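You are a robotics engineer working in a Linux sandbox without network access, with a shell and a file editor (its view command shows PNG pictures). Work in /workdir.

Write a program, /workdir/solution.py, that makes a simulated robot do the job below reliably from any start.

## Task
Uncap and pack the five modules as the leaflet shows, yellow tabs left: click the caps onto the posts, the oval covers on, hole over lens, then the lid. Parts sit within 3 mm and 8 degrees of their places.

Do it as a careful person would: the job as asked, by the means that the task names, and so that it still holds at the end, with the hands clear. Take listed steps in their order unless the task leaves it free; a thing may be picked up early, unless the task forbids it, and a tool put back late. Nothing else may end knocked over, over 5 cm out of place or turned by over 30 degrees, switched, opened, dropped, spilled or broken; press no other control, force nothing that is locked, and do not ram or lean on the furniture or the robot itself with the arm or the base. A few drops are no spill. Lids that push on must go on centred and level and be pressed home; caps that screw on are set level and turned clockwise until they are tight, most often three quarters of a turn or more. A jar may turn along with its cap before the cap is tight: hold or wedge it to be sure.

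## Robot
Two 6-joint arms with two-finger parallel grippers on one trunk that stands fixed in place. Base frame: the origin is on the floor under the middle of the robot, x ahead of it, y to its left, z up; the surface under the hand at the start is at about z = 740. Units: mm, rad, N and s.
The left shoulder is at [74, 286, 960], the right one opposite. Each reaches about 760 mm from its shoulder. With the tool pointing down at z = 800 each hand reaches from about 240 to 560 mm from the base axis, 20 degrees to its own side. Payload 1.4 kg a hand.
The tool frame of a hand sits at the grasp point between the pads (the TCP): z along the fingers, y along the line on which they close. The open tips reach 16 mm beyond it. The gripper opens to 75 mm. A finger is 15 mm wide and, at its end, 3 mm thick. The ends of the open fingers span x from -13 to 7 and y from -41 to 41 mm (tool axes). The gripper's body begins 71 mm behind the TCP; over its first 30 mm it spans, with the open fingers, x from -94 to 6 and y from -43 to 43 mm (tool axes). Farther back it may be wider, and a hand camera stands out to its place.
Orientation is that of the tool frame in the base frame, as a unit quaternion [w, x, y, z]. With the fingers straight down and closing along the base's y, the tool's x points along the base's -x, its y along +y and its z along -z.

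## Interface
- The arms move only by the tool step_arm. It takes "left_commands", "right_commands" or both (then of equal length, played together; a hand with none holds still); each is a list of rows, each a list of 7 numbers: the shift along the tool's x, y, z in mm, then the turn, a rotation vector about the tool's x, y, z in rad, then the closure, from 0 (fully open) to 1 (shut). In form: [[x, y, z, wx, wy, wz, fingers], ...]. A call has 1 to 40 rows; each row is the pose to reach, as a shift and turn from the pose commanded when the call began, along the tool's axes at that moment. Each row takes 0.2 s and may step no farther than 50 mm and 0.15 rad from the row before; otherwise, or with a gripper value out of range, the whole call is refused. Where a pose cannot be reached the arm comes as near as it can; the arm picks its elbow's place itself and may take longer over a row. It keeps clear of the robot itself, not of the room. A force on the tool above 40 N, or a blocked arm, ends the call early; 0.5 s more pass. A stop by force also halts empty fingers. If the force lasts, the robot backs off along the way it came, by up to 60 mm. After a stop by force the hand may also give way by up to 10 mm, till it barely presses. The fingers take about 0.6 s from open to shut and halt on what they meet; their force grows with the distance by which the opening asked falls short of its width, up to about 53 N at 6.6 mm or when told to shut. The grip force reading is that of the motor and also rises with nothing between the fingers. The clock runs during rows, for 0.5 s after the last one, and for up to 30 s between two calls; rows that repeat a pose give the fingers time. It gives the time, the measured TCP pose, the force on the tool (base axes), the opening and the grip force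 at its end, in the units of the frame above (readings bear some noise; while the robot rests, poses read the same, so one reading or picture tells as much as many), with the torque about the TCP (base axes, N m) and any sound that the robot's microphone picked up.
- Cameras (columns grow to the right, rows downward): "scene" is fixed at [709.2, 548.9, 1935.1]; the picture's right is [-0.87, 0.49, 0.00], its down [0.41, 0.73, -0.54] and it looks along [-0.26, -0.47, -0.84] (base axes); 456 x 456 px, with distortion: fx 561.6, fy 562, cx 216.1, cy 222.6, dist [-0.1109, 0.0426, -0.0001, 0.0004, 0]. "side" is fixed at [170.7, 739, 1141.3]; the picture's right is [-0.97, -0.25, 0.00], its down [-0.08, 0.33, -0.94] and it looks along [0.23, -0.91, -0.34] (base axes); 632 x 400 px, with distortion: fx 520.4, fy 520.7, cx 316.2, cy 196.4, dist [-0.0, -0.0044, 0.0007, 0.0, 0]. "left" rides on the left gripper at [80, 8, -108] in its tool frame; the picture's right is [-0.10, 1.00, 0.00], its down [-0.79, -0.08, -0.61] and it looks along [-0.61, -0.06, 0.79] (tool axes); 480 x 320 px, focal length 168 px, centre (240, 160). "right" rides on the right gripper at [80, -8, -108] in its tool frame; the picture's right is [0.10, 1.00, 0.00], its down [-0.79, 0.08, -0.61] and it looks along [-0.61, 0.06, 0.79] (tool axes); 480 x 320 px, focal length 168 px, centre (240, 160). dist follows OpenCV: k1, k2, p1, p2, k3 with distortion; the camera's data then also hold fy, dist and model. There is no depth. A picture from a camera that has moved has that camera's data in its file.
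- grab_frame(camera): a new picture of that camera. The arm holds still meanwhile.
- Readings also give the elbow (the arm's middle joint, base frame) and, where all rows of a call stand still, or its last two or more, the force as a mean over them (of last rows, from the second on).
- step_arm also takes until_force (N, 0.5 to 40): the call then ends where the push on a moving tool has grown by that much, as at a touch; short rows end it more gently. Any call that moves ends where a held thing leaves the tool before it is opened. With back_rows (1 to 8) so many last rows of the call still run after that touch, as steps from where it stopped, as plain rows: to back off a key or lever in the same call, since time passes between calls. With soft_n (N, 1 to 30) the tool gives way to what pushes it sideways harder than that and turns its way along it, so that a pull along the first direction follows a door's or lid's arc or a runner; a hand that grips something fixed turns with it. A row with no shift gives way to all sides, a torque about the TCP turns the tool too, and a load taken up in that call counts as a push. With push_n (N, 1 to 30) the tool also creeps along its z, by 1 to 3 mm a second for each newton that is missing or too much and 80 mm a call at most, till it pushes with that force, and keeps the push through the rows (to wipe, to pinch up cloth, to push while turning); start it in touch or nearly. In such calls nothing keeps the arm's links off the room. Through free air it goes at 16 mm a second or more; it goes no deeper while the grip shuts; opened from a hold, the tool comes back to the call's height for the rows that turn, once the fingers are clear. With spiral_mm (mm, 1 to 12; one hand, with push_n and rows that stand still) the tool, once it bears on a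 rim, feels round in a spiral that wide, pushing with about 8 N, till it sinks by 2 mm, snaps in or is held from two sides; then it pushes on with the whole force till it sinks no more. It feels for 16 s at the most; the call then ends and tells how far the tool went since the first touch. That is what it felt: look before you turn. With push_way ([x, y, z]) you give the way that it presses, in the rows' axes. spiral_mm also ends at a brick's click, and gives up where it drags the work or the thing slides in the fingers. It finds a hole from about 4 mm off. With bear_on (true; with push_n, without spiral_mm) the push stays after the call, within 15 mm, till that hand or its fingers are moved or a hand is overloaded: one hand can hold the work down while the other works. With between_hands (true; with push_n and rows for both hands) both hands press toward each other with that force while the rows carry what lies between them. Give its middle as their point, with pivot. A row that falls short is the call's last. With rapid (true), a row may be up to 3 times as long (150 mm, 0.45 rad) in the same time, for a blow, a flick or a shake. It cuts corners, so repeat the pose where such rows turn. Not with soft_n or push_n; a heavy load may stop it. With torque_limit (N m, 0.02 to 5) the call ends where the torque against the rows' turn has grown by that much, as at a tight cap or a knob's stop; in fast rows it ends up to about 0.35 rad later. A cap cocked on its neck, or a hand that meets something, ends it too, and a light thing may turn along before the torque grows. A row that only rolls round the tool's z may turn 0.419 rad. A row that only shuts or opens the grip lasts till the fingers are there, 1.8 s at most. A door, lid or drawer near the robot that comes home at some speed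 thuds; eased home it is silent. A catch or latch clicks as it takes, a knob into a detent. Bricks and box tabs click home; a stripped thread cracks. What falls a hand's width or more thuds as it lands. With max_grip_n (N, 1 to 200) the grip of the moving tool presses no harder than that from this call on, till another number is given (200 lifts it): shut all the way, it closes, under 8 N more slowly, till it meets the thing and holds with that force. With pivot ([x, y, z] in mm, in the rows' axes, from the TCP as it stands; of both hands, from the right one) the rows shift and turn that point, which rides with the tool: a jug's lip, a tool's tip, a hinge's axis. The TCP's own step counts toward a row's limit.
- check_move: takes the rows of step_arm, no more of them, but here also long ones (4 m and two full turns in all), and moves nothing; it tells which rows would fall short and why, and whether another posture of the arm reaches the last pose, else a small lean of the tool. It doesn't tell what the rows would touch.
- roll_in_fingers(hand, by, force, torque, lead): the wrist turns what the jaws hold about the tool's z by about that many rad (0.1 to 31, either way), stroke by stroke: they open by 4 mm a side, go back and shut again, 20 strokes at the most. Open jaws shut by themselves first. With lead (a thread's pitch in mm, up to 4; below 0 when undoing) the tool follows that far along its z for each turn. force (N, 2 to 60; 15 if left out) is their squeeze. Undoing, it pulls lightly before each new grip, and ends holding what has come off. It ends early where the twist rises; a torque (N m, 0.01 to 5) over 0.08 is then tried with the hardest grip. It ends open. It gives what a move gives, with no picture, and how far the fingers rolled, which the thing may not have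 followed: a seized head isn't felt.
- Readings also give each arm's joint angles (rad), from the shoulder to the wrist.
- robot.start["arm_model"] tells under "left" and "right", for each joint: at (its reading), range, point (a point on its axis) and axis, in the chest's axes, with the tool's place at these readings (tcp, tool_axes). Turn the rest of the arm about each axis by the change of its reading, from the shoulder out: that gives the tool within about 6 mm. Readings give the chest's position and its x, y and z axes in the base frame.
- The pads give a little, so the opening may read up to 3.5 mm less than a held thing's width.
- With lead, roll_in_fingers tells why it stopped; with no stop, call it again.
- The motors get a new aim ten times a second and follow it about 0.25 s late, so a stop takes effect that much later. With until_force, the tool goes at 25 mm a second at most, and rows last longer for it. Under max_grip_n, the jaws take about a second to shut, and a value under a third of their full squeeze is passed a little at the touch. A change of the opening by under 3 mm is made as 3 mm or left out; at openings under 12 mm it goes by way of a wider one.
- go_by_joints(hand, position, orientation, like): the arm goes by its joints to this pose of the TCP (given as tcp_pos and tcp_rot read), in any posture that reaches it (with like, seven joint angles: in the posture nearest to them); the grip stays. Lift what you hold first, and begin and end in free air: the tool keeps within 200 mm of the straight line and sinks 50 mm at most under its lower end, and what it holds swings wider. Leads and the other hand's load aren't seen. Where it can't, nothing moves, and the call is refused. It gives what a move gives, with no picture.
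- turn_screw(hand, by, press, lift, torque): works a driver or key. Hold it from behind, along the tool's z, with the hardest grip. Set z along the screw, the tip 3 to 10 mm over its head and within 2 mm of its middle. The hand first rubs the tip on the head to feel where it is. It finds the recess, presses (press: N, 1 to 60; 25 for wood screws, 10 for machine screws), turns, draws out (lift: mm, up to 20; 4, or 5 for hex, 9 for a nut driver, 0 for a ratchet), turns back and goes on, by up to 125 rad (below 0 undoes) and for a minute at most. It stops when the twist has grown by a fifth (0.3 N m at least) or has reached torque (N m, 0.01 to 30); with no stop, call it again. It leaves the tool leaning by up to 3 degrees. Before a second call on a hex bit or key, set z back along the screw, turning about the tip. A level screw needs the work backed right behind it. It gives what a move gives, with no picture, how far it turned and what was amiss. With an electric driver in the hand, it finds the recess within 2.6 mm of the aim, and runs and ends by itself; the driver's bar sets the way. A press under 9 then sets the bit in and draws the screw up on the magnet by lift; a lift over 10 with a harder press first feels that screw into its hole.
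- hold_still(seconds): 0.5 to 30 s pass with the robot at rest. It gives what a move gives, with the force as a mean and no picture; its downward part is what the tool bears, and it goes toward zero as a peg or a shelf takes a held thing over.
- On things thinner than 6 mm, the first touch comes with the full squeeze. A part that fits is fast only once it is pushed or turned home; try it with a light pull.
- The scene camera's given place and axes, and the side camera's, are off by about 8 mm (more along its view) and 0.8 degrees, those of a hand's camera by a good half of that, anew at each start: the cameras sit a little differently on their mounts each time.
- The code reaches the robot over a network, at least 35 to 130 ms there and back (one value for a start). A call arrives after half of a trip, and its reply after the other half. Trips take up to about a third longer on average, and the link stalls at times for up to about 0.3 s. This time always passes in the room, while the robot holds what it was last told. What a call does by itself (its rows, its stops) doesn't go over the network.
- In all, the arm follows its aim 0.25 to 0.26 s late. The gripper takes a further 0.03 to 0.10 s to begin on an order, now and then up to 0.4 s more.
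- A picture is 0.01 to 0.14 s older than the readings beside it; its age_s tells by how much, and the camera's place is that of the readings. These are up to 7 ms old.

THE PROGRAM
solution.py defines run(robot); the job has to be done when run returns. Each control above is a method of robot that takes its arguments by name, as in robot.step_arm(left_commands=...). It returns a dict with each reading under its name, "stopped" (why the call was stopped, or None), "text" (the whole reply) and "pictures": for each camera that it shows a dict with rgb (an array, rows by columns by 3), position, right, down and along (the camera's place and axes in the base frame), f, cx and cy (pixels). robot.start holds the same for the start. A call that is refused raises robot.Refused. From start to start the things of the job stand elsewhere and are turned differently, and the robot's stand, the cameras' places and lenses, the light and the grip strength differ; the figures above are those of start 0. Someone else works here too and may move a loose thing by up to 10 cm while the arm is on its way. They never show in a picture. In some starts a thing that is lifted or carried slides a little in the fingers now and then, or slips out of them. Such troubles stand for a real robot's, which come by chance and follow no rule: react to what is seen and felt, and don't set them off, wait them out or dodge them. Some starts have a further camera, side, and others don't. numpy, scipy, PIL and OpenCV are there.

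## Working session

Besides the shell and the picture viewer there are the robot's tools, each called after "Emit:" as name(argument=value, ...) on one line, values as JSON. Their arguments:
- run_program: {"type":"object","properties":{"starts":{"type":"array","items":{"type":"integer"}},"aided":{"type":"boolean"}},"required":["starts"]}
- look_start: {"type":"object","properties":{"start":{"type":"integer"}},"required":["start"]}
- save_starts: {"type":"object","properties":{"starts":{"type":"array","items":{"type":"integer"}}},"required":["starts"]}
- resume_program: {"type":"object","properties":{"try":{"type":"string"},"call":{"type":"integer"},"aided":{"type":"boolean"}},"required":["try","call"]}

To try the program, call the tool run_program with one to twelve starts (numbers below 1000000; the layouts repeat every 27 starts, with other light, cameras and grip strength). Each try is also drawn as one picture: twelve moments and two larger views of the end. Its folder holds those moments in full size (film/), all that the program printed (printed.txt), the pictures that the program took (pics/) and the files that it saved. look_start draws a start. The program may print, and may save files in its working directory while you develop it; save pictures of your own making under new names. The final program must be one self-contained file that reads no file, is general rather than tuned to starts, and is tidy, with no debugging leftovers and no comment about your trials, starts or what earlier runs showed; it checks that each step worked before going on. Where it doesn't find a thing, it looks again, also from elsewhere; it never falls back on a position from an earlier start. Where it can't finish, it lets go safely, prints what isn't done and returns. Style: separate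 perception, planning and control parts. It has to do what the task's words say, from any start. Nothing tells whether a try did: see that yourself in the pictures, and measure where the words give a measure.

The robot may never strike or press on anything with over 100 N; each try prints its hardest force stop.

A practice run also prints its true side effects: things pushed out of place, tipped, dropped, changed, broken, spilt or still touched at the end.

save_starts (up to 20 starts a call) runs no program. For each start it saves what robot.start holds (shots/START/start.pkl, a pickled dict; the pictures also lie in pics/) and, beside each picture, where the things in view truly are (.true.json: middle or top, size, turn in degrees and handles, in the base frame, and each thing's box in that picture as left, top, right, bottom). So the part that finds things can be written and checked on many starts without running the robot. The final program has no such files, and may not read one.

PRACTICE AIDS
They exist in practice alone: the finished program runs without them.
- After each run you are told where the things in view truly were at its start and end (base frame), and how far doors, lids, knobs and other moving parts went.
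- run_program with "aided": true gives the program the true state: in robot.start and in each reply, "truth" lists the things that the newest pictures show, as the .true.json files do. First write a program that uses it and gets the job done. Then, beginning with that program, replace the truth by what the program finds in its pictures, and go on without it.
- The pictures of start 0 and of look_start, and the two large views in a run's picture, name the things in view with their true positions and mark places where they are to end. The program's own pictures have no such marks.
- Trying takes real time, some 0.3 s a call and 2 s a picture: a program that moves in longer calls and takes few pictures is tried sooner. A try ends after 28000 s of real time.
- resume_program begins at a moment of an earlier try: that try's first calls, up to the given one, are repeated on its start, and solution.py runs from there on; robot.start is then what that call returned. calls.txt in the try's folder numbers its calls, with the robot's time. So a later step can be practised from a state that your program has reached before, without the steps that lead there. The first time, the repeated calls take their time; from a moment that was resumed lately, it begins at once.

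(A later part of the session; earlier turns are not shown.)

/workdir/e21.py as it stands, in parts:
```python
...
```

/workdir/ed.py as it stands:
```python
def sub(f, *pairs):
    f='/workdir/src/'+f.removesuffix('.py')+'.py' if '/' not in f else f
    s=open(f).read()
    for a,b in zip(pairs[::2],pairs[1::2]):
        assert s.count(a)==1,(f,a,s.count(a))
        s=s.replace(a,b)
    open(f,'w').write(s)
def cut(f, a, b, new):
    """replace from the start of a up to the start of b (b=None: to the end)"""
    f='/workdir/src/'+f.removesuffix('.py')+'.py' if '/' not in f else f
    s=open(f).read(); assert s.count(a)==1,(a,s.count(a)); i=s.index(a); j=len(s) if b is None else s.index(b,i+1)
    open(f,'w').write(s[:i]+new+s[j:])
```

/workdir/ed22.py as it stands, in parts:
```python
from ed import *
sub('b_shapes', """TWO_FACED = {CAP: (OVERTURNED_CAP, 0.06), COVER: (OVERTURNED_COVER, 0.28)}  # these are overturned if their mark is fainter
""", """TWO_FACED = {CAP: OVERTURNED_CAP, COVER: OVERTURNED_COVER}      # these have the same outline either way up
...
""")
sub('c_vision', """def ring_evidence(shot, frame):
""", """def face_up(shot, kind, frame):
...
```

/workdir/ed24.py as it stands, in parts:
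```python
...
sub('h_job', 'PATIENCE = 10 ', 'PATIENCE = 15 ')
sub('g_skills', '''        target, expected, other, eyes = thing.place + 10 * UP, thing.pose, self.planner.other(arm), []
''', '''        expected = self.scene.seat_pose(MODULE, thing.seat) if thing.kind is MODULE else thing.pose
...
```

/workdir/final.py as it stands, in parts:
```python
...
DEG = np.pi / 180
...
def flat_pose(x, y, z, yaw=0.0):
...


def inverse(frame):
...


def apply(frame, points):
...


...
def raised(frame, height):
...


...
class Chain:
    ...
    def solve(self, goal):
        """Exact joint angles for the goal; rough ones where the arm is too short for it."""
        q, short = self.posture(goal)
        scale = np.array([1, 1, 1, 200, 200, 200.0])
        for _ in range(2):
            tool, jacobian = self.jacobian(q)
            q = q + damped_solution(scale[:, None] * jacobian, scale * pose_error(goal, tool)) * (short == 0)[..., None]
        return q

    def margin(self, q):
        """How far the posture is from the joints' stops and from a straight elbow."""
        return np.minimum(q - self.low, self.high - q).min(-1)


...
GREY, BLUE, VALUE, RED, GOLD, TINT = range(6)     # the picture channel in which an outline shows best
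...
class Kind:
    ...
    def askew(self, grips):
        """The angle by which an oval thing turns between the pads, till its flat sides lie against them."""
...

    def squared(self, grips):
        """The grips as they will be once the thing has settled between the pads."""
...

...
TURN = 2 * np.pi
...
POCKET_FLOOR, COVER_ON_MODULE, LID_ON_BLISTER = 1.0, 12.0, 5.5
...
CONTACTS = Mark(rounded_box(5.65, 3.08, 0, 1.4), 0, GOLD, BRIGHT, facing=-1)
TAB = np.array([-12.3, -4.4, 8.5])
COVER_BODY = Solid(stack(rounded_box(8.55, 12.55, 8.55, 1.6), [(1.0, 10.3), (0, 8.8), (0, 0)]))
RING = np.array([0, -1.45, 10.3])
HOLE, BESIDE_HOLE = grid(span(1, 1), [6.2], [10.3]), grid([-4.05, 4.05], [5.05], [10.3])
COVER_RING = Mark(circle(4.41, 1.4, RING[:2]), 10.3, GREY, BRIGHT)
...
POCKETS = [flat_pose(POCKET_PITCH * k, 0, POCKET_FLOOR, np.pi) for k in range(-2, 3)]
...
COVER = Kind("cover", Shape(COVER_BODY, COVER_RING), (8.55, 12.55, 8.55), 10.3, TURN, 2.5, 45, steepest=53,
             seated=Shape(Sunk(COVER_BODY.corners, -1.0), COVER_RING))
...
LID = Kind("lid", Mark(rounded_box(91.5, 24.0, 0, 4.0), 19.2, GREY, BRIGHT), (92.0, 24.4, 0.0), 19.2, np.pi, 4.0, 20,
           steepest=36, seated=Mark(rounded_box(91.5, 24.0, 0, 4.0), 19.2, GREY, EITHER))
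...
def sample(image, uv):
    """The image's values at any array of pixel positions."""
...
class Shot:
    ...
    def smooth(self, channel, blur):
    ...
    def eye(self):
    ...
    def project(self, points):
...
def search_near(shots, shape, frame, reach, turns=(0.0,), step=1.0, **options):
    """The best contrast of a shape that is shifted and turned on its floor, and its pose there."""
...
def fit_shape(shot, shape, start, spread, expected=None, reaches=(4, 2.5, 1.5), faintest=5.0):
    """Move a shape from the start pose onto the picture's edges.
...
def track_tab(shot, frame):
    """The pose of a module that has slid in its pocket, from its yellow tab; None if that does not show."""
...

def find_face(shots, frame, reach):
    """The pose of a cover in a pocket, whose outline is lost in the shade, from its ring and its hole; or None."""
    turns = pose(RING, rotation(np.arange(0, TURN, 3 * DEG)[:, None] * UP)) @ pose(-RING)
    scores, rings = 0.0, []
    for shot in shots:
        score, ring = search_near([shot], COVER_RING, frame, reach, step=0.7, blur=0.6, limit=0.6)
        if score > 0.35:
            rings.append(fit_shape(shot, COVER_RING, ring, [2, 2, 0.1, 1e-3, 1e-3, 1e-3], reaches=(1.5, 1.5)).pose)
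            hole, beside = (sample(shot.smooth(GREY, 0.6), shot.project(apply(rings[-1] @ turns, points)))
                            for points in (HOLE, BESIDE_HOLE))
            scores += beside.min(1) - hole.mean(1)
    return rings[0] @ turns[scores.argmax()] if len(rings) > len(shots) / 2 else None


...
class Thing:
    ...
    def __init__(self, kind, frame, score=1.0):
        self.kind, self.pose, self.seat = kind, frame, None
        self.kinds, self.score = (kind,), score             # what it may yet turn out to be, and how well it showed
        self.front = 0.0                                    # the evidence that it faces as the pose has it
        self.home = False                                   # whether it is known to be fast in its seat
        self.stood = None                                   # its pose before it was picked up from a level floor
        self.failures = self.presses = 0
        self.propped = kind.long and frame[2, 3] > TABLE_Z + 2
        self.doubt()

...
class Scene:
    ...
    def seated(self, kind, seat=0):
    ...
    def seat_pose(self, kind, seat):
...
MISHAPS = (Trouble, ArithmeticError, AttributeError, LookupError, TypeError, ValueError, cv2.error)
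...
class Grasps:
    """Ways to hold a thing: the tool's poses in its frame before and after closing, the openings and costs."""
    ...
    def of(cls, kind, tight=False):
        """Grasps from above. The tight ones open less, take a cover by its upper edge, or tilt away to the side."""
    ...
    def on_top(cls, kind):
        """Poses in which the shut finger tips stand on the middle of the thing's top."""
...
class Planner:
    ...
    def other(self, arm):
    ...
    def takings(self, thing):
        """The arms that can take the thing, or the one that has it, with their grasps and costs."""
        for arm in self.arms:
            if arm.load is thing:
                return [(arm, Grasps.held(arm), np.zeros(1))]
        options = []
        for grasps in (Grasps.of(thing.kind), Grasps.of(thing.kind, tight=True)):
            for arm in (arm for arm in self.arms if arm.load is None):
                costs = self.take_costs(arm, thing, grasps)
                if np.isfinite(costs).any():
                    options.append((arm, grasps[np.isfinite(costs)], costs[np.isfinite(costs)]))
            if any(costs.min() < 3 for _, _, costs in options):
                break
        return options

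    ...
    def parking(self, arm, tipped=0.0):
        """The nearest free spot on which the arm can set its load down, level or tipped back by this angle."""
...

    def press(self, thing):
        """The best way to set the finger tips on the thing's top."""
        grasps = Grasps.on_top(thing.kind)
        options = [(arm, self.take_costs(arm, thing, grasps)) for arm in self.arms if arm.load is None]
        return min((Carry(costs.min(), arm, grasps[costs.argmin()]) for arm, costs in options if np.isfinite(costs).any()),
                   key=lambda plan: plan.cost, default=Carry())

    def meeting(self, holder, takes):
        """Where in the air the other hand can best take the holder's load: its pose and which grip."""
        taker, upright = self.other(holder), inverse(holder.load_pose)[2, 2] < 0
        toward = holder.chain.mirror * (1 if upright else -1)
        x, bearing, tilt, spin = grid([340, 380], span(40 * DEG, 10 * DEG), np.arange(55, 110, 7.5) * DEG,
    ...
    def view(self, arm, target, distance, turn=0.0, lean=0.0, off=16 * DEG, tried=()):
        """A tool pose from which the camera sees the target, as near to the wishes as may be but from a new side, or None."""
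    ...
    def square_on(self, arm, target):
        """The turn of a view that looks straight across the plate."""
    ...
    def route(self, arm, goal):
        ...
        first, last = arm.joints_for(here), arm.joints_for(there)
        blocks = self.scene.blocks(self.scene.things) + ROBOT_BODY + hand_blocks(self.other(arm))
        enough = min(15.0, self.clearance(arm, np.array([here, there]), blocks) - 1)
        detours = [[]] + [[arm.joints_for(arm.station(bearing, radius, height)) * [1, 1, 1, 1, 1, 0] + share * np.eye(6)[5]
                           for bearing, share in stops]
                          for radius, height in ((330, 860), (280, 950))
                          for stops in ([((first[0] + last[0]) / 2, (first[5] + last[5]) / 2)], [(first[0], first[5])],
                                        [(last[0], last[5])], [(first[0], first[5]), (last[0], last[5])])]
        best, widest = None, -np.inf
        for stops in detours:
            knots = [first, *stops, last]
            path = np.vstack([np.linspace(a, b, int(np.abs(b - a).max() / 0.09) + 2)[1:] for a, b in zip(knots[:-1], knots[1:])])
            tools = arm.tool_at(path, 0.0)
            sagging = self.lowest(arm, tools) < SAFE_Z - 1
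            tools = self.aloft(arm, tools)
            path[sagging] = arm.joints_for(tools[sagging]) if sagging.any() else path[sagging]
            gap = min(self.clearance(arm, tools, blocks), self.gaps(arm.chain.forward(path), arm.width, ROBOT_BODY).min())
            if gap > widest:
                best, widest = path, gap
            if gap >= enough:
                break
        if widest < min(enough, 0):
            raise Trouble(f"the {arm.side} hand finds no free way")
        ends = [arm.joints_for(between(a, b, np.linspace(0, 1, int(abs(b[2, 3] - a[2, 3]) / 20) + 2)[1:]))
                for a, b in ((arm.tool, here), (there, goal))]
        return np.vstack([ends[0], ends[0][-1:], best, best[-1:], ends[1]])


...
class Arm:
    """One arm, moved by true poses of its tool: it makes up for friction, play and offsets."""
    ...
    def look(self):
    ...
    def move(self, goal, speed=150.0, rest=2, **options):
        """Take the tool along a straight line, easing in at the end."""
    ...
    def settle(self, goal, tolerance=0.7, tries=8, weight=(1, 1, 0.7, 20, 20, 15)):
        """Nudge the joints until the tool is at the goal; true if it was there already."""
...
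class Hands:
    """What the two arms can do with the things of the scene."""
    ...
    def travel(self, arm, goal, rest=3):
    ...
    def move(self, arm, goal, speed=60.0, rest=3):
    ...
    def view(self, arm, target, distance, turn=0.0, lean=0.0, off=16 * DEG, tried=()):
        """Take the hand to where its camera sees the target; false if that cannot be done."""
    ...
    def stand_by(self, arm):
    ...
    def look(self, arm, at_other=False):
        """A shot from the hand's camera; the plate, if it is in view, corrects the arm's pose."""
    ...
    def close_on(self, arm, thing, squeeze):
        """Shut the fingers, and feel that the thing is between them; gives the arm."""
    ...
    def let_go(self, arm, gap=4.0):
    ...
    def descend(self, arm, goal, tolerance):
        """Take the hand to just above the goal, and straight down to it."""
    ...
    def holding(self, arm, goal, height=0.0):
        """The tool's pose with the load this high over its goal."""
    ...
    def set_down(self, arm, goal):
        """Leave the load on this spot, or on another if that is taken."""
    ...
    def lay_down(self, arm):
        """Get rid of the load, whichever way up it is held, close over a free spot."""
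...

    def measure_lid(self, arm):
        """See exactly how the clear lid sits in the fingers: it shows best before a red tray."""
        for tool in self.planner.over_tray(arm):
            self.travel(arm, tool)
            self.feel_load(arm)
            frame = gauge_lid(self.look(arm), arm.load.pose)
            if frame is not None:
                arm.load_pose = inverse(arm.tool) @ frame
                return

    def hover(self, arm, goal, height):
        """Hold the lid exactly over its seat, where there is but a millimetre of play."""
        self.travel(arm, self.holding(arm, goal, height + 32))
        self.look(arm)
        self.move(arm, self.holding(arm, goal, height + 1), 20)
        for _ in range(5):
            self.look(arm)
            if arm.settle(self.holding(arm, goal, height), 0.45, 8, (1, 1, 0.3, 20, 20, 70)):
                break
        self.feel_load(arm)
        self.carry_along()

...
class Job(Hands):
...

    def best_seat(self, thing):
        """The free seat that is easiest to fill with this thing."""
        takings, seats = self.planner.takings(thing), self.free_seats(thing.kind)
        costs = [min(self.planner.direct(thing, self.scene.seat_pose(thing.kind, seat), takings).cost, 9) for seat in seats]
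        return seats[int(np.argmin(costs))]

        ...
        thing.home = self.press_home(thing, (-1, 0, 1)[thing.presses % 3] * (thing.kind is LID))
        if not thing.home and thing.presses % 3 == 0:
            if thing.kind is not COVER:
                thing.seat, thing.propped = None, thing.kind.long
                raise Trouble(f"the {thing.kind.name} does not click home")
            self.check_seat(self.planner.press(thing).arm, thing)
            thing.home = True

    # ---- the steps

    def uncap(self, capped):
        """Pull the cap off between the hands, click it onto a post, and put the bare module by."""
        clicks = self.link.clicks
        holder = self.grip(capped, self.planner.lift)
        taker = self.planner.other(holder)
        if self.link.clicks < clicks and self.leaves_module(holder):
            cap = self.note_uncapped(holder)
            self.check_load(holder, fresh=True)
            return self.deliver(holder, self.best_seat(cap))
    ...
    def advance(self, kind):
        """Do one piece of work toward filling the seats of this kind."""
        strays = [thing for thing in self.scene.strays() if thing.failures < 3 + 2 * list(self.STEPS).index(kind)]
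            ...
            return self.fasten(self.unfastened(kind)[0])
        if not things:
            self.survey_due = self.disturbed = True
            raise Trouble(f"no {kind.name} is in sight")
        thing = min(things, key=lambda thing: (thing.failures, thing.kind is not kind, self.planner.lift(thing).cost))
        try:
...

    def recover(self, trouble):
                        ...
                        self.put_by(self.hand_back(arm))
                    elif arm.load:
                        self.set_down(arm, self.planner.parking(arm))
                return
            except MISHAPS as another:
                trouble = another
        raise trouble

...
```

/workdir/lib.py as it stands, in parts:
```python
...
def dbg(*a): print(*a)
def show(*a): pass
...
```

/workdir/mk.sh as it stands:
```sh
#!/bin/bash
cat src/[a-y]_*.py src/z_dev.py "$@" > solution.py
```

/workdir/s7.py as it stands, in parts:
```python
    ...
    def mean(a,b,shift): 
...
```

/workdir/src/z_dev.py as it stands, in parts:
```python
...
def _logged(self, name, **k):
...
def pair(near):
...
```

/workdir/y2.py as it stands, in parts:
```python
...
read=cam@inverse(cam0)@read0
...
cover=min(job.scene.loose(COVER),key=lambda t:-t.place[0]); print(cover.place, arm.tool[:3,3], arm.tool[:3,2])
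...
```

```bash
cd /workdir && cp -r src src_bak14 && cat > ed25.py <<'EOF'
from ed import *
# ways: swing away from what the hand stands close to
sub('e_plan', '''        best, widest = None, -np.inf
        for stops in detours:
''', '''        outward = -0.15 * np.eye(6)[0]
        detours += [[first + outward, *stops] for stops in detours] + [[*stops, last + outward] for stops in detours]
        best, widest = None, -np.inf
        for stops in detours:
''', '''        if widest < min(enough, 0):
''', '''        if widest < min(enough - 3, 0):
''')
sub('e_plan', '''    def press(self, thing):
        """The best way to set the finger tips on the thing's top."""
        grasps = Grasps.on_top(thing.kind)
        options =''', '''    def press(self, thing):
        """The best way to set the finger tips on the thing's top."""
        return self.easiest(thing, Grasps.on_top(thing.kind))

    def retake(self, cover):
        """The best way to take a cover that sits on its module, square to its flats."""
        grasps = Grasps.of(COVER)
        return self.easiest(cover, grasps[np.abs(COVER.askew(grasps.grips)) < DEG])

    def easiest(self, thing, grasps):
        options =''')
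sub('c_vision', '''def find_face(shots, frame, reach):
''', '''def find_ring(shot, frame, reach):
    """The pose of a cover, shifted so that its white ring fits; None if that does not show."""
    score, ring = search_near([shot], COVER_RING, frame, reach, step=0.7, blur=0.6, limit=0.6)
    return fit_shape(shot, COVER_RING, ring, [2, 2, 0.1, 1e-3, 1e-3, 1e-3], reaches=(1.5, 1.5)).pose if score > 0.35 else None


def covered_turn(shot, frame):
    """By how much a covered module is turned from this pose of its cover, going by ring and tab; or None."""
    ring = find_ring(shot, frame, 6)
    module = None if ring is None else track_tab(shot, raised(ring, -COVER_ON_MODULE))
    if module is None:
        return None
    seen, due = (complex(*(tab - RING)[:2]) for tab in (apply(inverse(ring) @ module, TAB), TAB))
    return np.angle(seen / due) - TAB_BIAS if abs(abs(seen) - abs(due)) < 1.6 else None


def find_face(shots, frame, reach):
''', '''        score, ring = search_near([shot], COVER_RING, frame, reach, step=0.7, blur=0.6, limit=0.6)
        if score > 0.35:
            rings.append(fit_shape(shot, COVER_RING, ring, [2, 2, 0.1, 1e-3, 1e-3, 1e-3], reaches=(1.5, 1.5)).pose)
            hole, beside = (sample(shot.smooth(GREY, 0.6), shot.project(apply(rings[-1] @ turns, points)))
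''', '''        ring = find_ring(shot, frame, reach)
        if ring is not None:
            rings.append(ring)
            hole, beside = (sample(shot.smooth(GREY, 0.6), shot.project(apply(ring @ turns, points)))
''')
sub('b_shapes', '''TAB = np.array([-12.3, -4.4, 8.5])
''', '''TAB = np.array([-12.3, -4.4, 8.5])
TAB_BIAS = 1.3 * DEG        # by how much farther round the module the tab seems to lie beside a cover
''')
sub('d_scene', '''        self.failures = self.presses = 0
''', '''        self.checks_due = 3                                 # how often it may yet be set straight in its seat
        self.failures = self.presses = 0
''')
sub('g_skills', '''    def measure_lid(self, arm):
''', '''    def measure_turn(self, arm, cover):
        """By how much a covered module is turned in its pocket; if it seems to be, a second view is taken."""
        turns, eyes = [], []
        for aside in (0, -20, -35):
            if self.view(arm, cover.place, 145, self.planner.square_on(arm, cover.place) + aside * DEG, 28 * DEG, tried=eyes):
                shot = self.look(arm)
                eyes.append(shot.eye)
                turns += [turn for turn in [covered_turn(shot, cover.pose)] if turn is not None]
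                dbg('    TURN', _logged.n, cover.seat, aside, np.array(turns) / DEG, pair(cover.place))  # DEV
            if len(turns) > 1 or turns and abs(turns[0]) < 3.5 * DEG:
                break
        return np.mean(turns) if turns else 0.0

    def straighten(self, cover):
        """Take a covered module once more if it has turned in its pocket, and set it right; true if it had turned."""
        goal = cover.pose = self.scene.seat_pose(COVER, cover.seat)
        plan = self.planner.retake(cover)
        if plan.arm is None:
            return False
        arm, grip = plan.arm, plan.grasp.grips
        self.stand_by(self.planner.other(arm))
        arm.closure = 1 - plan.grasp.openings / Arm.OPEN
        if abs(self.measure_turn(arm, cover)) < 4.5 * DEG:
            return False
        self.travel(arm, raised(goal @ grip, 18))
        ring = find_ring(self.look(arm), goal, 4)
        cover.pose = goal if ring is None else ring
        self.descend(arm, cover.pose @ grip, 1.2)
        arm.settle(cover.pose @ grip, 0.8)
        self.close_on(arm, cover, 25)
        try:
            arm.load_pose = inverse(COVER.squared(inverse(arm.load_pose)))
            arm.settle(self.holding(arm, goal, 0.8), 0.8, 5)
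        finally:
            self.let_go(arm)
            cover.pose = goal
        self.move(arm, raised(arm.tool, 25), 60, 0)
        return True

    def measure_lid(self, arm):
''')
sub('h_job', '''    def best_seat(self, thing):
''', '''    def unchecked_covers(self):
        covers = [self.scene.seated(COVER, seat) for seat in range(len(POCKETS))]
        return [cover for cover in covers if cover and cover.checks_due]

    def best_seat(self, thing):
''', '''    # ---- the steps

''', '''    def check_cover(self, cover):
        """Before the lid goes on, see that a covered module sits straight."""
        cover.checks_due -= 1
        if not self.straighten(cover):
            cover.checks_due = 0

    # ---- the steps

''', '''        if not things:
            self.survey_due = self.disturbed = True
''', '''        if kind is LID and self.unchecked_covers():
            return self.check_cover(self.unchecked_covers()[0])
        if not things:
            self.survey_due = self.disturbed = True
''', '''        for _ in range(5):
            if isinstance(trouble, Lost):''', '''        for attempt in range(5):
            if isinstance(trouble, Lost):''', '''                    elif arm.load:
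                        self.set_down(arm, self.planner.parking(arm))
''', '''                    elif arm.load:
                        if attempt > 1:
                            self.stand_by(arm)
                        self.set_down(arm, self.planner.parking(arm))
''', '''        for arm in self.arms:
            with contextlib.suppress(*MISHAPS):
                if arm.load:
                    self.lay_down(arm)
        for arm in self.arms:
            with contextlib.suppress(*MISHAPS):
                self.stand_by(arm)
''', '''        for _ in range(2):
            for arm in self.arms:
                with contextlib.suppress(*MISHAPS):
                    if arm.load:
                        self.lay_down(arm)
            for arm in self.arms:
                with contextlib.suppress(*MISHAPS):
                    self.stand_by(arm)
''')
EOF
python ed25.py && python y2.py && cat > y10.py <<'EOF'
from lib import *
import time
for d in sorted(glob.glob('runs/06[068]_*'))[::2]:
    cks=sorted(int(p.split('ck')[-1][:-4]) for p in glob.glob(d+'/ck*.pkl'))
    for n in cks[::-1]:
        job=pickle.load(open(f'{d}/ck{n}.pkl','rb'))[0]
        if not job.scene.seated(LID,0) and not any(a.load for a in job.arms): break
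    t=time.time(); row=[]
    for s in range(5):
        c=job.scene.seated(COVER,s)
        if not c: continue
        p=job.planner.retake(c); row.append('%s %.1f l%.0f o%.0f'%(p.arm.side[0],p.cost,np.arccos(-p.grasp.grips[2,2])/DEG,p.grasp.openings) if p.arm else 'NONE')
    print(d[5:],row,'%.1f'%(time.time()-t))
EOF
python y10.py
cat > e31.py <<'EOF'
_centre = Hands.centre
_turns = itertools.cycle([8, -8, 0, -6, 6])
def centre(self, arm, goal):
    _centre(self, arm, goal @ flat_pose(0, 0, 0, next(_turns) * DEG))
Hands.centre = centre
EOF
cat e21.py >> e31.py; ./mk.sh e31.py
```

```text
Traceback (most recent call last):
  File "/workdir/ed25.py", line 103, in <module>
    sub('h_job', '''    def best_seat(self, thing):
    ~~~^^^^^^^^^^^^^^^^^^^^^^^^^^^^^^^^^^^^^^^^^^^^
  File "/workdir/ed.py", line 5, in sub
    assert s.count(a)==1,(f,a,s.count(a))
           ^^^^^^^^^^^^^
AssertionError: ('/workdir/src/h_job.py', '        for _ in range(5):\n            if isinstance(trouble, Lost):', 0)
python3.13: can't open file '/workdir/y10.py': [Errno 2] No such file or directory
```

```bash
cd /workdir && grep -n "def recover" -A6 src/h_job.py && python - <<'EOF'
s=open('ed25.py').read()
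s=s.replace("""'''        for _ in range(5):
            if isinstance(trouble, Lost):''', '''        for attempt in range(5):
            if isinstance(trouble, Lost):'''""","""'''        for _ in range(5):
''', '''        for attempt in range(5):
'''""")
open('ed25.py','w').write(s)
EOF
rm -r src && cp -r src_bak14 src && python ed25.py && python y2.py; cat > y10.py <<'EOF'
from lib import *
import time
for d in sorted(glob.glob('runs/06[068]_*'))[::2]:
    cks=sorted(int(p.split('ck')[-1][:-4]) for p in glob.glob(d+'/ck*.pkl'))
    for n in cks[::-1]:
        job=pickle.load(open(f'{d}/ck{n}.pkl','rb'))[0]
        if not job.scene.seated(LID,0) and not any(a.load for a in job.arms): break
    t=time.time(); row=[]
    for s in range(5):
        c=job.scene.seated(COVER,s)
        if not c: continue
        p=job.planner.retake(c); row.append('%s %.1f l%.0f o%.0f'%(p.arm.side[0],p.cost,np.arccos(-p.grasp.grips[2,2])/DEG,p.grasp.openings) if p.arm else 'NONE')
    print(d[5:],row,'%.1f'%(time.time()-t))
EOF
python y10.py;  ./mk.sh e31.py; cat e31.py
```

```text
284:    def recover(self, trouble):
285-        """Get both hands free again, with what they hold set down."""
286-        for _ in range(5):
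287-            dbg('TROUBLE', trouble); checkpoint(self)  # DEV
288-            if isinstance(trouble, Lost):
289-                self.scene.forget(trouble.thing)
290-                self.seek(trouble.thing.place)
leaflet [ 571.9  -135.61  740.  ] 0.2610769514272014
[-0.11  1.26  0.7   0.49  1.84  0.31] [-0.12  1.23  0.74  0.5   1.83  0.29]
[ 685.04 -404.92  739.86] [ 694.06 -406.46  780.29] [ 0.53 -0.31 -0.79]
gaps here [-3.46 -2.51] [-0.12  1.22  0.63  0.6   1.84  0.31] 0.24275211599793078
0.864687008958087 False [[   0.94   -0.34    0.    335.  ]
 [   0.34    0.94    0.   -280.  ]
 [   0.      0.      1.    740.  ]
 [   0.      0.      0.      1.  ]]
ok [ 533.48 -230.98  783.43] 29 -5.484504089627304
ok [ 323.41 -443.84  900.  ] 19 -5.484504089627304
ok [ 390.14 -300.01  800.  ] 21 -5.484504089627304
ok [ 341.96 -285.93  783.43] 29 -5.484504089627304
060_start810 ['r 0.2 l0 o29', 'r 0.2 l0 o29', 'r 0.2 l0 o29', 'r 0.2 l0 o29', 'l 0.2 l0 o29'] 0.4
060_start813 ['r 0.2 l0 o29', 'l 0.2 l0 o29', 'l 0.2 l0 o29', 'l 0.2 l0 o29', 'l 0.2 l0 o29'] 0.4
060_start815 ['r 0.2 l0 o29', 'r 0.2 l0 o29', 'l 0.2 l0 o29', 'l 0.2 l0 o29', 'l 0.2 l0 o29'] 0.4
060_start819 ['l 0.2 l0 o29', 'l 0.2 l0 o29', 'l 0.2 l0 o29', 'l 0.2 l0 o29', 'l 0.2 l0 o29'] 0.4
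060_start826 ['r 0.2 l0 o29', 'r 0.2 l0 o29', 'r 0.2 l0 o29', 'l 0.2 l0 o29', 'l 0.2 l0 o29'] 0.4
060_start828 ['r 0.2 l0 o29', 'r 0.2 l0 o29', 'r 0.2 l0 o29', 'r 0.2 l0 o29', 'l 0.2 l0 o29'] 0.4
066_start864 ['r 0.2 l0 o29', 'r 0.2 l0 o29', 'r 0.2 l0 o29', 'r 0.2 l0 o29', 'l 0.2 l0 o29'] 0.4
066_start866 ['r 0.2 l0 o29', 'r 0.2 l0 o29', 'r 0.2 l0 o29', 'l 0.2 l0 o29', 'l 0.2 l0 o29'] 0.4
066_start877 ['r 0.3 l8 o29', 'l 0.3 l8 o29', 'l 0.3 l8 o29', 'l 0.2 l0 o29', 'l 0.2 l0 o29'] 0.3
066_start887 ['r 0.2 l0 o29', 'r 0.2 l0 o29', 'l 0.2 l0 o29', 'l 0.2 l0 o29', 'l 0.2 l0 o29'] 0.3
066_start892 ['r 0.2 l0 o29', 'r 0.2 l0 o29', 'r 0.2 l0 o29', 'r 0.2 l0 o29', 'r 0.2 l0 o29'] 0.3
066_start896 ['r 0.2 l0 o29', 'r 0.2 l0 o29', 'l 0.2 l0 o29', 'l 0.2 l0 o29', 'l 0.2 l0 o29'] 0.5
068_start2026 ['r 0.2 l0 o29', 'r 0.2 l0 o29', 'r 0.2 l0 o29', 'r 0.2 l0 o29', 'r 0.2 l0 o29'] 0.3
068_start2035 ['r 0.2 l0 o29', 'r 0.2 l0 o29', 'r 0.3 l8 o29', 'r 0.3 l8 o29', 'r 0.3 l8 o29'] 0.4
_centre = Hands.centre
_turns = itertools.cycle([8, -8, 0, -6, 6])
def centre(self, arm, goal):
    _centre(self, arm, goal @ flat_pose(0, 0, 0, next(_turns) * DEG))
Hands.centre = centre
import traceback, os
def only(job, kind, n=1):
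    for _ in range(12):
        if not (job.free_seats(kind) or job.unfastened(kind)) or n == 0: return
        try: job.advance(kind); checkpoint(job)
        except Trouble as t: n -= 1; job.recover(t)
def guarded(f):
    try: f()
    except Exception: dbg(traceback.format_exc()); print('EXC', traceback.format_exc()[-200:])
    finally: save_log()
def run(robot):
    job = Job(robot); start = int(os.getcwd().split('start')[-1].split('_')[0])
    def body():
        job.prepare(); checkpoint(job)
        if 270 <= start < 540: only(job, BLISTER, 3); only(job, LID, 1)
        else: job.work()
        job.finish(); print('calls', _logged.n, 'cpu %.0f' % time.process_time())
    guarded(body)
```

Emit:
run_program(starts=[2053,2052,2060,2065,2069,2074], aided=true)

```text
start 2053: the program ran to its end; ended at 3440 s after 1815 calls; force stops 0; side effects: none; picture: runs/069_start2053/film.png
truly, at the start (base frame, mm): blister strip middle [355.0, -409.0, 746.0], turned -92.0 degrees; sample module middle [396.0, 211.0, 758.0], turned -52.0 degrees; sample module middle [397.0, 106.0, 758.0], turned -147.0 degrees; sample module middle [337.0, 155.0, 758.0], turned 23.0 degrees; sample module middle [274.0, 204.0, 758.0], turned -107.0 degrees; sample module middle [275.0, 97.0, 758.0], turned 73.0 degrees; round transport cap middle [396.0, 211.0, 765.0], turned -52.0 degrees; oval face cover middle [470.0, -269.0, 745.0], turned 114.0 degrees; round transport cap middle [397.0, 106.0, 765.0], turned -147.0 degrees; oval face cover middle [449.0, -337.0, 753.0], turned 119.0 degrees; round transport cap middle [337.0, 155.0, 765.0], turned 23.0 degrees; oval face cover middle [496.0, -380.0, 753.0], turned 165.0 degrees; round transport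 cap middle [274.0, 204.0, 765.0], turned -107.0 degrees; oval face cover middle [430.0, -404.0, 753.0], turned -1.0 degrees; round transport cap middle [275.0, 97.0, 765.0], turned 73.0 degrees; oval face cover middle [692.0, -410.0, 745.0], turned 45.0 degrees
truly, at the end (base frame, mm): blister strip middle [395.0, -120.0, 756.0], turned 90.0 degrees; sample module middle [394.0, -187.0, 761.0], turned -92.0 degrees; sample module middle [394.0, -152.0, 761.0], turned -86.0 degrees; sample module middle [394.0, -52.0, 761.0], turned -95.0 degrees; sample module middle [394.0, -120.0, 761.0], turned -87.0 degrees; sample module middle [394.0, -86.0, 761.0], turned -90.0 degrees; round transport cap middle [470.0, -210.0, 767.0], turned 74.0 degrees; oval face cover middle [394.0, -52.0, 768.0], turned -97.0 degrees; round transport cap middle [470.0, -75.0, 767.0], turned 91.0 degrees; oval face cover middle [394.0, -86.0, 768.0], turned -91.0 degrees; round transport cap middle [470.0, -30.0, 767.0], turned 99.0 degrees; oval face cover middle [394.0, -187.0, 768.0], turned -91.0 degrees; round transport cap middle [470.0, -165.0, 767.0], turned 151.0 degrees; oval face cover middle [394.0, -120.0, 768.0], turned -88.0 degrees; round transport cap middle [470.0, -120.0, 767.0], turned 101.0 degrees; oval face cover middle [394.0, -152.0, 768.0], turned -87.0 degrees
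All five modules are packed.
calls 1815 cpu 343

start 2052: the program ran to its end; ended at 2374 s after 1293 calls; force stops 0; side effects: none; picture: runs/069_start2052/film.png
truly, at the start (base frame, mm): blister strip middle [306.0, -141.0, 746.0], turned -94.0 degrees; sample module middle [430.0, 254.0, 758.0], turned -49.0 degrees; sample module middle [436.0, 149.0, 758.0], turned -144.0 degrees; sample module middle [373.0, 195.0, 758.0], turned 26.0 degrees; sample module middle [308.0, 241.0, 758.0], turned -104.0 degrees; sample module middle [315.0, 134.0, 758.0], turned 76.0 degrees; round transport cap middle [430.0, 254.0, 765.0], turned -49.0 degrees; oval face cover middle [667.0, -348.0, 745.0], turned 122.0 degrees; round transport cap middle [436.0, 149.0, 765.0], turned -144.0 degrees; oval face cover middle [463.0, -329.0, 753.0], turned 175.0 degrees; round transport cap middle [373.0, 195.0, 765.0], turned 26.0 degrees; oval face cover middle [510.0, -434.0, 753.0], turned 150.0 degrees; round transport cap middle [308.0, 241.0, 765.0], turned -104.0 degrees; oval face cover middle [389.0, -461.0, 745.0], turned 115.0 degrees; round transport cap middle [315.0, 134.0, 765.0], turned 76.0 degrees; oval face cover middle [472.0, -480.0, 753.0], turned -41.0 degrees
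truly, at the end (base frame, mm): blister strip middle [394.0, -119.0, 756.0], turned -90.0 degrees; sample module middle [393.0, -53.0, 761.0], turned -85.0 degrees; sample module middle [393.0, -85.0, 761.0], turned -99.0 degrees; sample module middle [394.0, -119.0, 761.0], turned -98.0 degrees; sample module middle [393.0, -154.0, 761.0], turned -91.0 degrees; sample module middle [393.0, -187.0, 761.0], turned -84.0 degrees; round transport cap middle [470.0, -210.0, 767.0], turned 36.0 degrees; oval face cover middle [393.0, -53.0, 768.0], turned -84.0 degrees; round transport cap middle [470.0, -30.0, 767.0], turned -81.0 degrees; oval face cover middle [393.0, -85.0, 768.0], turned -98.0 degrees; round transport cap middle [470.0, -75.0, 767.0], turned -17.0 degrees; oval face cover middle [393.0, -154.0, 768.0], turned -91.0 degrees; round transport cap middle [470.0, -120.0, 767.0], turned -83.0 degrees; oval face cover middle [394.0, -119.0, 768.0], turned -97.0 degrees; round transport cap middle [470.0, -165.0, 767.0], turned -170.0 degrees; oval face cover middle [393.0, -187.0, 768.0], turned -84.0 degrees
All five modules are packed.
calls 1293 cpu 316

start 2060: the program ran to its end; ended at 1161 s after 604 calls; force stops 0; side effects: strip module is still touched; strip cap is still touched; picture: runs/069_start2060/film.png
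truly, at the start (base frame, mm): blister strip middle [430.0, -126.0, 746.0], turned 87.0 degrees; sample module middle [545.0, 411.0, 758.0], turned -55.0 degrees; sample module middle [542.0, 306.0, 758.0], turned -150.0 degrees; sample module middle [483.0, 357.0, 758.0], turned 20.0 degrees; sample module middle [423.0, 409.0, 758.0], turned -110.0 degrees; sample module middle [420.0, 302.0, 758.0], turned 70.0 degrees; round transport cap middle [545.0, 411.0, 765.0], turned -55.0 degrees; oval face cover middle [704.0, -36.0, 745.0], turned 79.0 degrees; round transport cap middle [542.0, 306.0, 765.0], turned -150.0 degrees; oval face cover middle [548.0, -216.0, 753.0], turned -3.0 degrees; round transport cap middle [483.0, 357.0, 765.0], turned 20.0 degrees; oval face cover middle [668.0, -91.0, 745.0], turned 96.0 degrees; round transport cap middle [423.0, 409.0, 765.0], turned -110.0 degrees; oval face cover middle [580.0, -262.0, 753.0], turned 25.0 degrees; round transport cap middle [420.0, 302.0, 765.0], turned 70.0 degrees; oval face cover middle [595.0, -303.0, 753.0], turned -87.0 degrees
truly, at the end (base frame, mm): blister strip middle [494.0, 81.0, 756.0], turned 90.0 degrees; sample module middle [352.0, 123.0, 750.0], turned 180.0 degrees; sample module middle [325.0, 446.0, 882.0], turned 176.0 degrees; sample module middle [414.0, 159.0, 750.0], turned -21.0 degrees; sample module middle [414.0, 103.0, 750.0], turned -22.0 degrees; sample module middle [412.0, 24.0, 750.0], turned 141.0 degrees; round transport cap middle [570.0, -10.0, 768.0], turned 166.0 degrees; oval face cover middle [704.0, -36.0, 745.0], turned 79.0 degrees; round transport cap middle [324.0, 446.0, 890.0], turned 163.0 degrees; oval face cover middle [548.0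, -216.0, 753.0], turned -3.0 degrees; round transport cap middle [570.0, 80.0, 767.0], turned -119.0 degrees; oval face cover middle [668.0, -91.0, 745.0], turned 96.0 degrees; round transport cap middle [570.0, 125.0, 767.0], turned 113.0 degrees; oval face cover middle [580.0, -262.0, 753.0], turned 25.0 degrees; round transport cap middle [570.0, 170.0, 767.0], turned -30.0 degrees; oval face cover middle [595.0, -303.0, 753.0], turned -87.0 degrees
EXC        ~~~~~~~~~~~~~~~~~~~~^^^^^
  File "solution.py", line 1702, in parking
    raise Trouble(f"there is no room to set the {thing.kind.name} down")
sol.Trouble: there is no room to set the cap down

start 2065: the program ran to its end; ended at 2228 s after 1330 calls; force stops 0; side effects: none; picture: runs/069_start2065/film.png
truly, at the start (base frame, mm): blister strip middle [403.0, -258.0, 746.0], turned -91.0 degrees; sample module middle [522.0, 357.0, 758.0], turned -81.0 degrees; sample module middle [473.0, 264.0, 758.0], turned -176.0 degrees; sample module middle [443.0, 336.0, 758.0], turned -6.0 degrees; sample module middle [412.0, 409.0, 758.0], turned -136.0 degrees; sample module middle [362.0, 315.0, 758.0], turned 44.0 degrees; round transport cap middle [522.0, 357.0, 765.0], turned -81.0 degrees; oval face cover middle [615.0, -92.0, 745.0], turned -72.0 degrees; round transport cap middle [473.0, 264.0, 765.0], turned -176.0 degrees; oval face cover middle [474.0, -254.0, 753.0], turned 131.0 degrees; round transport cap middle [443.0, 336.0, 765.0], turned -6.0 degrees; oval face cover middle [639.0, -142.0, 745.0], turned 67.0 degrees; round transport cap middle [412.0, 409.0, 765.0], turned -136.0 degrees; oval face cover middle [483.0, -316.0, 753.0], turned -112.0 degrees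; round transport cap middle [362.0, 315.0, 765.0], turned 44.0 degrees; oval face cover middle [698.0, -151.0, 745.0], turned 3.0 degrees
truly, at the end (base frame, mm): blister strip middle [445.0, 31.0, 756.0], turned -90.0 degrees; sample module middle [445.0, -3.0, 761.0], turned -101.0 degrees; sample module middle [444.0, -37.0, 761.0], turned -85.0 degrees; sample module middle [444.0, 98.0, 761.0], turned -90.0 degrees; sample module middle [444.0, 31.0, 761.0], turned -84.0 degrees; sample module middle [444.0, 65.0, 761.0], turned -91.0 degrees; round transport cap middle [520.0, -60.0, 767.0], turned -84.0 degrees; oval face cover middle [445.0, -3.0, 768.0], turned -99.0 degrees; round transport cap middle [520.0, -15.0, 767.0], turned -46.0 degrees; oval face cover middle [444.0, 65.0, 768.0], turned -90.0 degrees; round transport cap middle [520.0, 120.0, 767.0], turned -106.0 degrees; oval face cover middle [444.0, 98.0, 768.0], turned -89.0 degrees; round transport cap middle [520.0, 30.0, 767.0], turned 91.0 degrees; oval face cover middle [444.0, -37.0, 768.0], turned -83.0 degrees; round transport cap middle [520.0, 75.0, 767.0], turned 114.0 degrees; oval face cover middle [445.0, 31.0, 768.0], turned -82.0 degrees
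All five modules are packed.
calls 1330 cpu 164

start 2069: the program ran to its end; ended at 2090 s after 1199 calls; force stops 0; side effects: none; picture: runs/069_start2069/film.png
truly, at the start (base frame, mm): blister strip middle [298.0, -242.0, 746.0], turned 85.0 degrees; sample module middle [426.0, 366.0, 758.0], turned -73.0 degrees; sample module middle [390.0, 267.0, 758.0], turned -168.0 degrees; sample module middle [350.0, 334.0, 758.0], turned 2.0 degrees; sample module middle [309.0, 401.0, 758.0], turned -128.0 degrees; sample module middle [273.0, 301.0, 758.0], turned 52.0 degrees; round transport cap middle [426.0, 366.0, 765.0], turned -73.0 degrees; oval face cover middle [429.0, -174.0, 745.0], turned 94.0 degrees; round transport cap middle [390.0, 267.0, 765.0], turned -168.0 degrees; oval face cover middle [440.0, -268.0, 753.0], turned -81.0 degrees; round transport cap middle [350.0, 334.0, 765.0], turned 2.0 degrees; oval face cover middle [593.0, -218.0, 745.0], turned -170.0 degrees; round transport cap middle [309.0, 401.0, 765.0], turned -128.0 degrees; oval face cover middle [520.0, -216.0, 745.0], turned -16.0 degrees; round transport cap middle [273.0, 301.0, 765.0], turned 52.0 degrees; oval face cover middle [430.0, -404.0, 753.0], turned 96.0 degrees
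truly, at the end (base frame, mm): blister strip middle [345.0, 30.0, 756.0], turned 90.0 degrees; sample module middle [345.0, 63.0, 761.0], turned -92.0 degrees; sample module middle [345.0, 96.0, 761.0], turned -83.0 degrees; sample module middle [345.0, 30.0, 761.0], turned -89.0 degrees; sample module middle [345.0, -38.0, 761.0], turned -96.0 degrees; sample module middle [344.0, -5.0, 761.0], turned -84.0 degrees; round transport cap middle [420.0, -15.0, 767.0], turned 148.0 degrees; oval face cover middle [345.0, -38.0, 768.0], turned -95.0 degrees; round transport cap middle [420.0, -60.0, 767.0], turned 35.0 degrees; oval face cover middle [344.0, -5.0, 768.0], turned -82.0 degrees; round transport cap middle [420.0, 30.0, 767.0], turned -104.0 degrees; oval face cover middle [345.0, 63.0, 768.0], turned -91.0 degrees; round transport cap middle [420.0, 120.0, 767.0], turned 136.0 degrees; oval face cover middle [345.0, 30.0, 768.0], turned -90.0 degrees; round transport cap middle [420.0, 75.0, 767.0], turned -83.0 degrees; oval face cover middle [345.0, 96.0, 768.0], turned -83.0 degrees
All five modules are packed.
calls 1199 cpu 155

start 2074: the program ran to its end; ended at 2144 s after 1312 calls; force stops 0; side effects: none; picture: runs/069_start2074/film.png
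truly, at the start (base frame, mm): blister strip middle [319.0, -33.0, 746.0], turned 85.0 degrees; sample module middle [482.0, 339.0, 758.0], turned -67.0 degrees; sample module middle [457.0, 237.0, 758.0], turned -162.0 degrees; sample module middle [411.0, 300.0, 758.0], turned 8.0 degrees; sample module middle [363.0, 363.0, 758.0], turned -122.0 degrees; sample module middle [337.0, 259.0, 758.0], turned 58.0 degrees; round transport cap middle [482.0, 339.0, 765.0], turned -67.0 degrees; oval face cover middle [564.0, -163.0, 745.0], turned -27.0 degrees; round transport cap middle [457.0, 237.0, 765.0], turned -162.0 degrees; oval face cover middle [478.0, -244.0, 753.0], turned -82.0 degrees; round transport cap middle [411.0, 300.0, 765.0], turned 8.0 degrees; oval face cover middle [547.0, -286.0, 753.0], turned 116.0 degrees; round transport cap middle [363.0, 363.0, 765.0], turned -122.0 degrees; oval face cover middle [482.0, -317.0, 753.0], turned -27.0 degrees; round transport cap middle [337.0, 259.0, 765.0], turned 58.0 degrees; oval face cover middle [502.0, -400.0, 753.0], turned -149.0 degrees
truly, at the end (base frame, mm): blister strip middle [445.0, -20.0, 756.0], turned 90.0 degrees; sample module middle [444.0, -19.0, 761.0], turned -90.0 degrees; sample module middle [445.0, 47.0, 761.0], turned -92.0 degrees; sample module middle [445.0, -87.0, 761.0], turned -89.0 degrees; sample module middle [444.0, 13.0, 761.0], turned -89.0 degrees; sample module middle [444.0, -53.0, 761.0], turned -93.0 degrees; round transport cap middle [520.0, 25.0, 767.0], turned 5.0 degrees; oval face cover middle [444.0, -19.0, 768.0], turned -88.0 degrees; round transport cap middle [520.0, 70.0, 767.0], turned -84.0 degrees; oval face cover middle [445.0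, -87.0, 768.0], turned -89.0 degrees; round transport cap middle [520.0, -110.0, 767.0], turned 89.0 degrees; oval face cover middle [444.0, 13.0, 768.0], turned -89.0 degrees; round transport cap middle [520.0, -20.0, 767.0], turned -31.0 degrees; oval face cover middle [444.0, -53.0, 768.0], turned -92.0 degrees; round transport cap middle [520.0, -65.0, 767.0], turned -52.0 degrees; oval face cover middle [445.0, 47.0, 768.0], turned -90.0 degrees
All five modules are packed.
calls 1312 cpu 174
```

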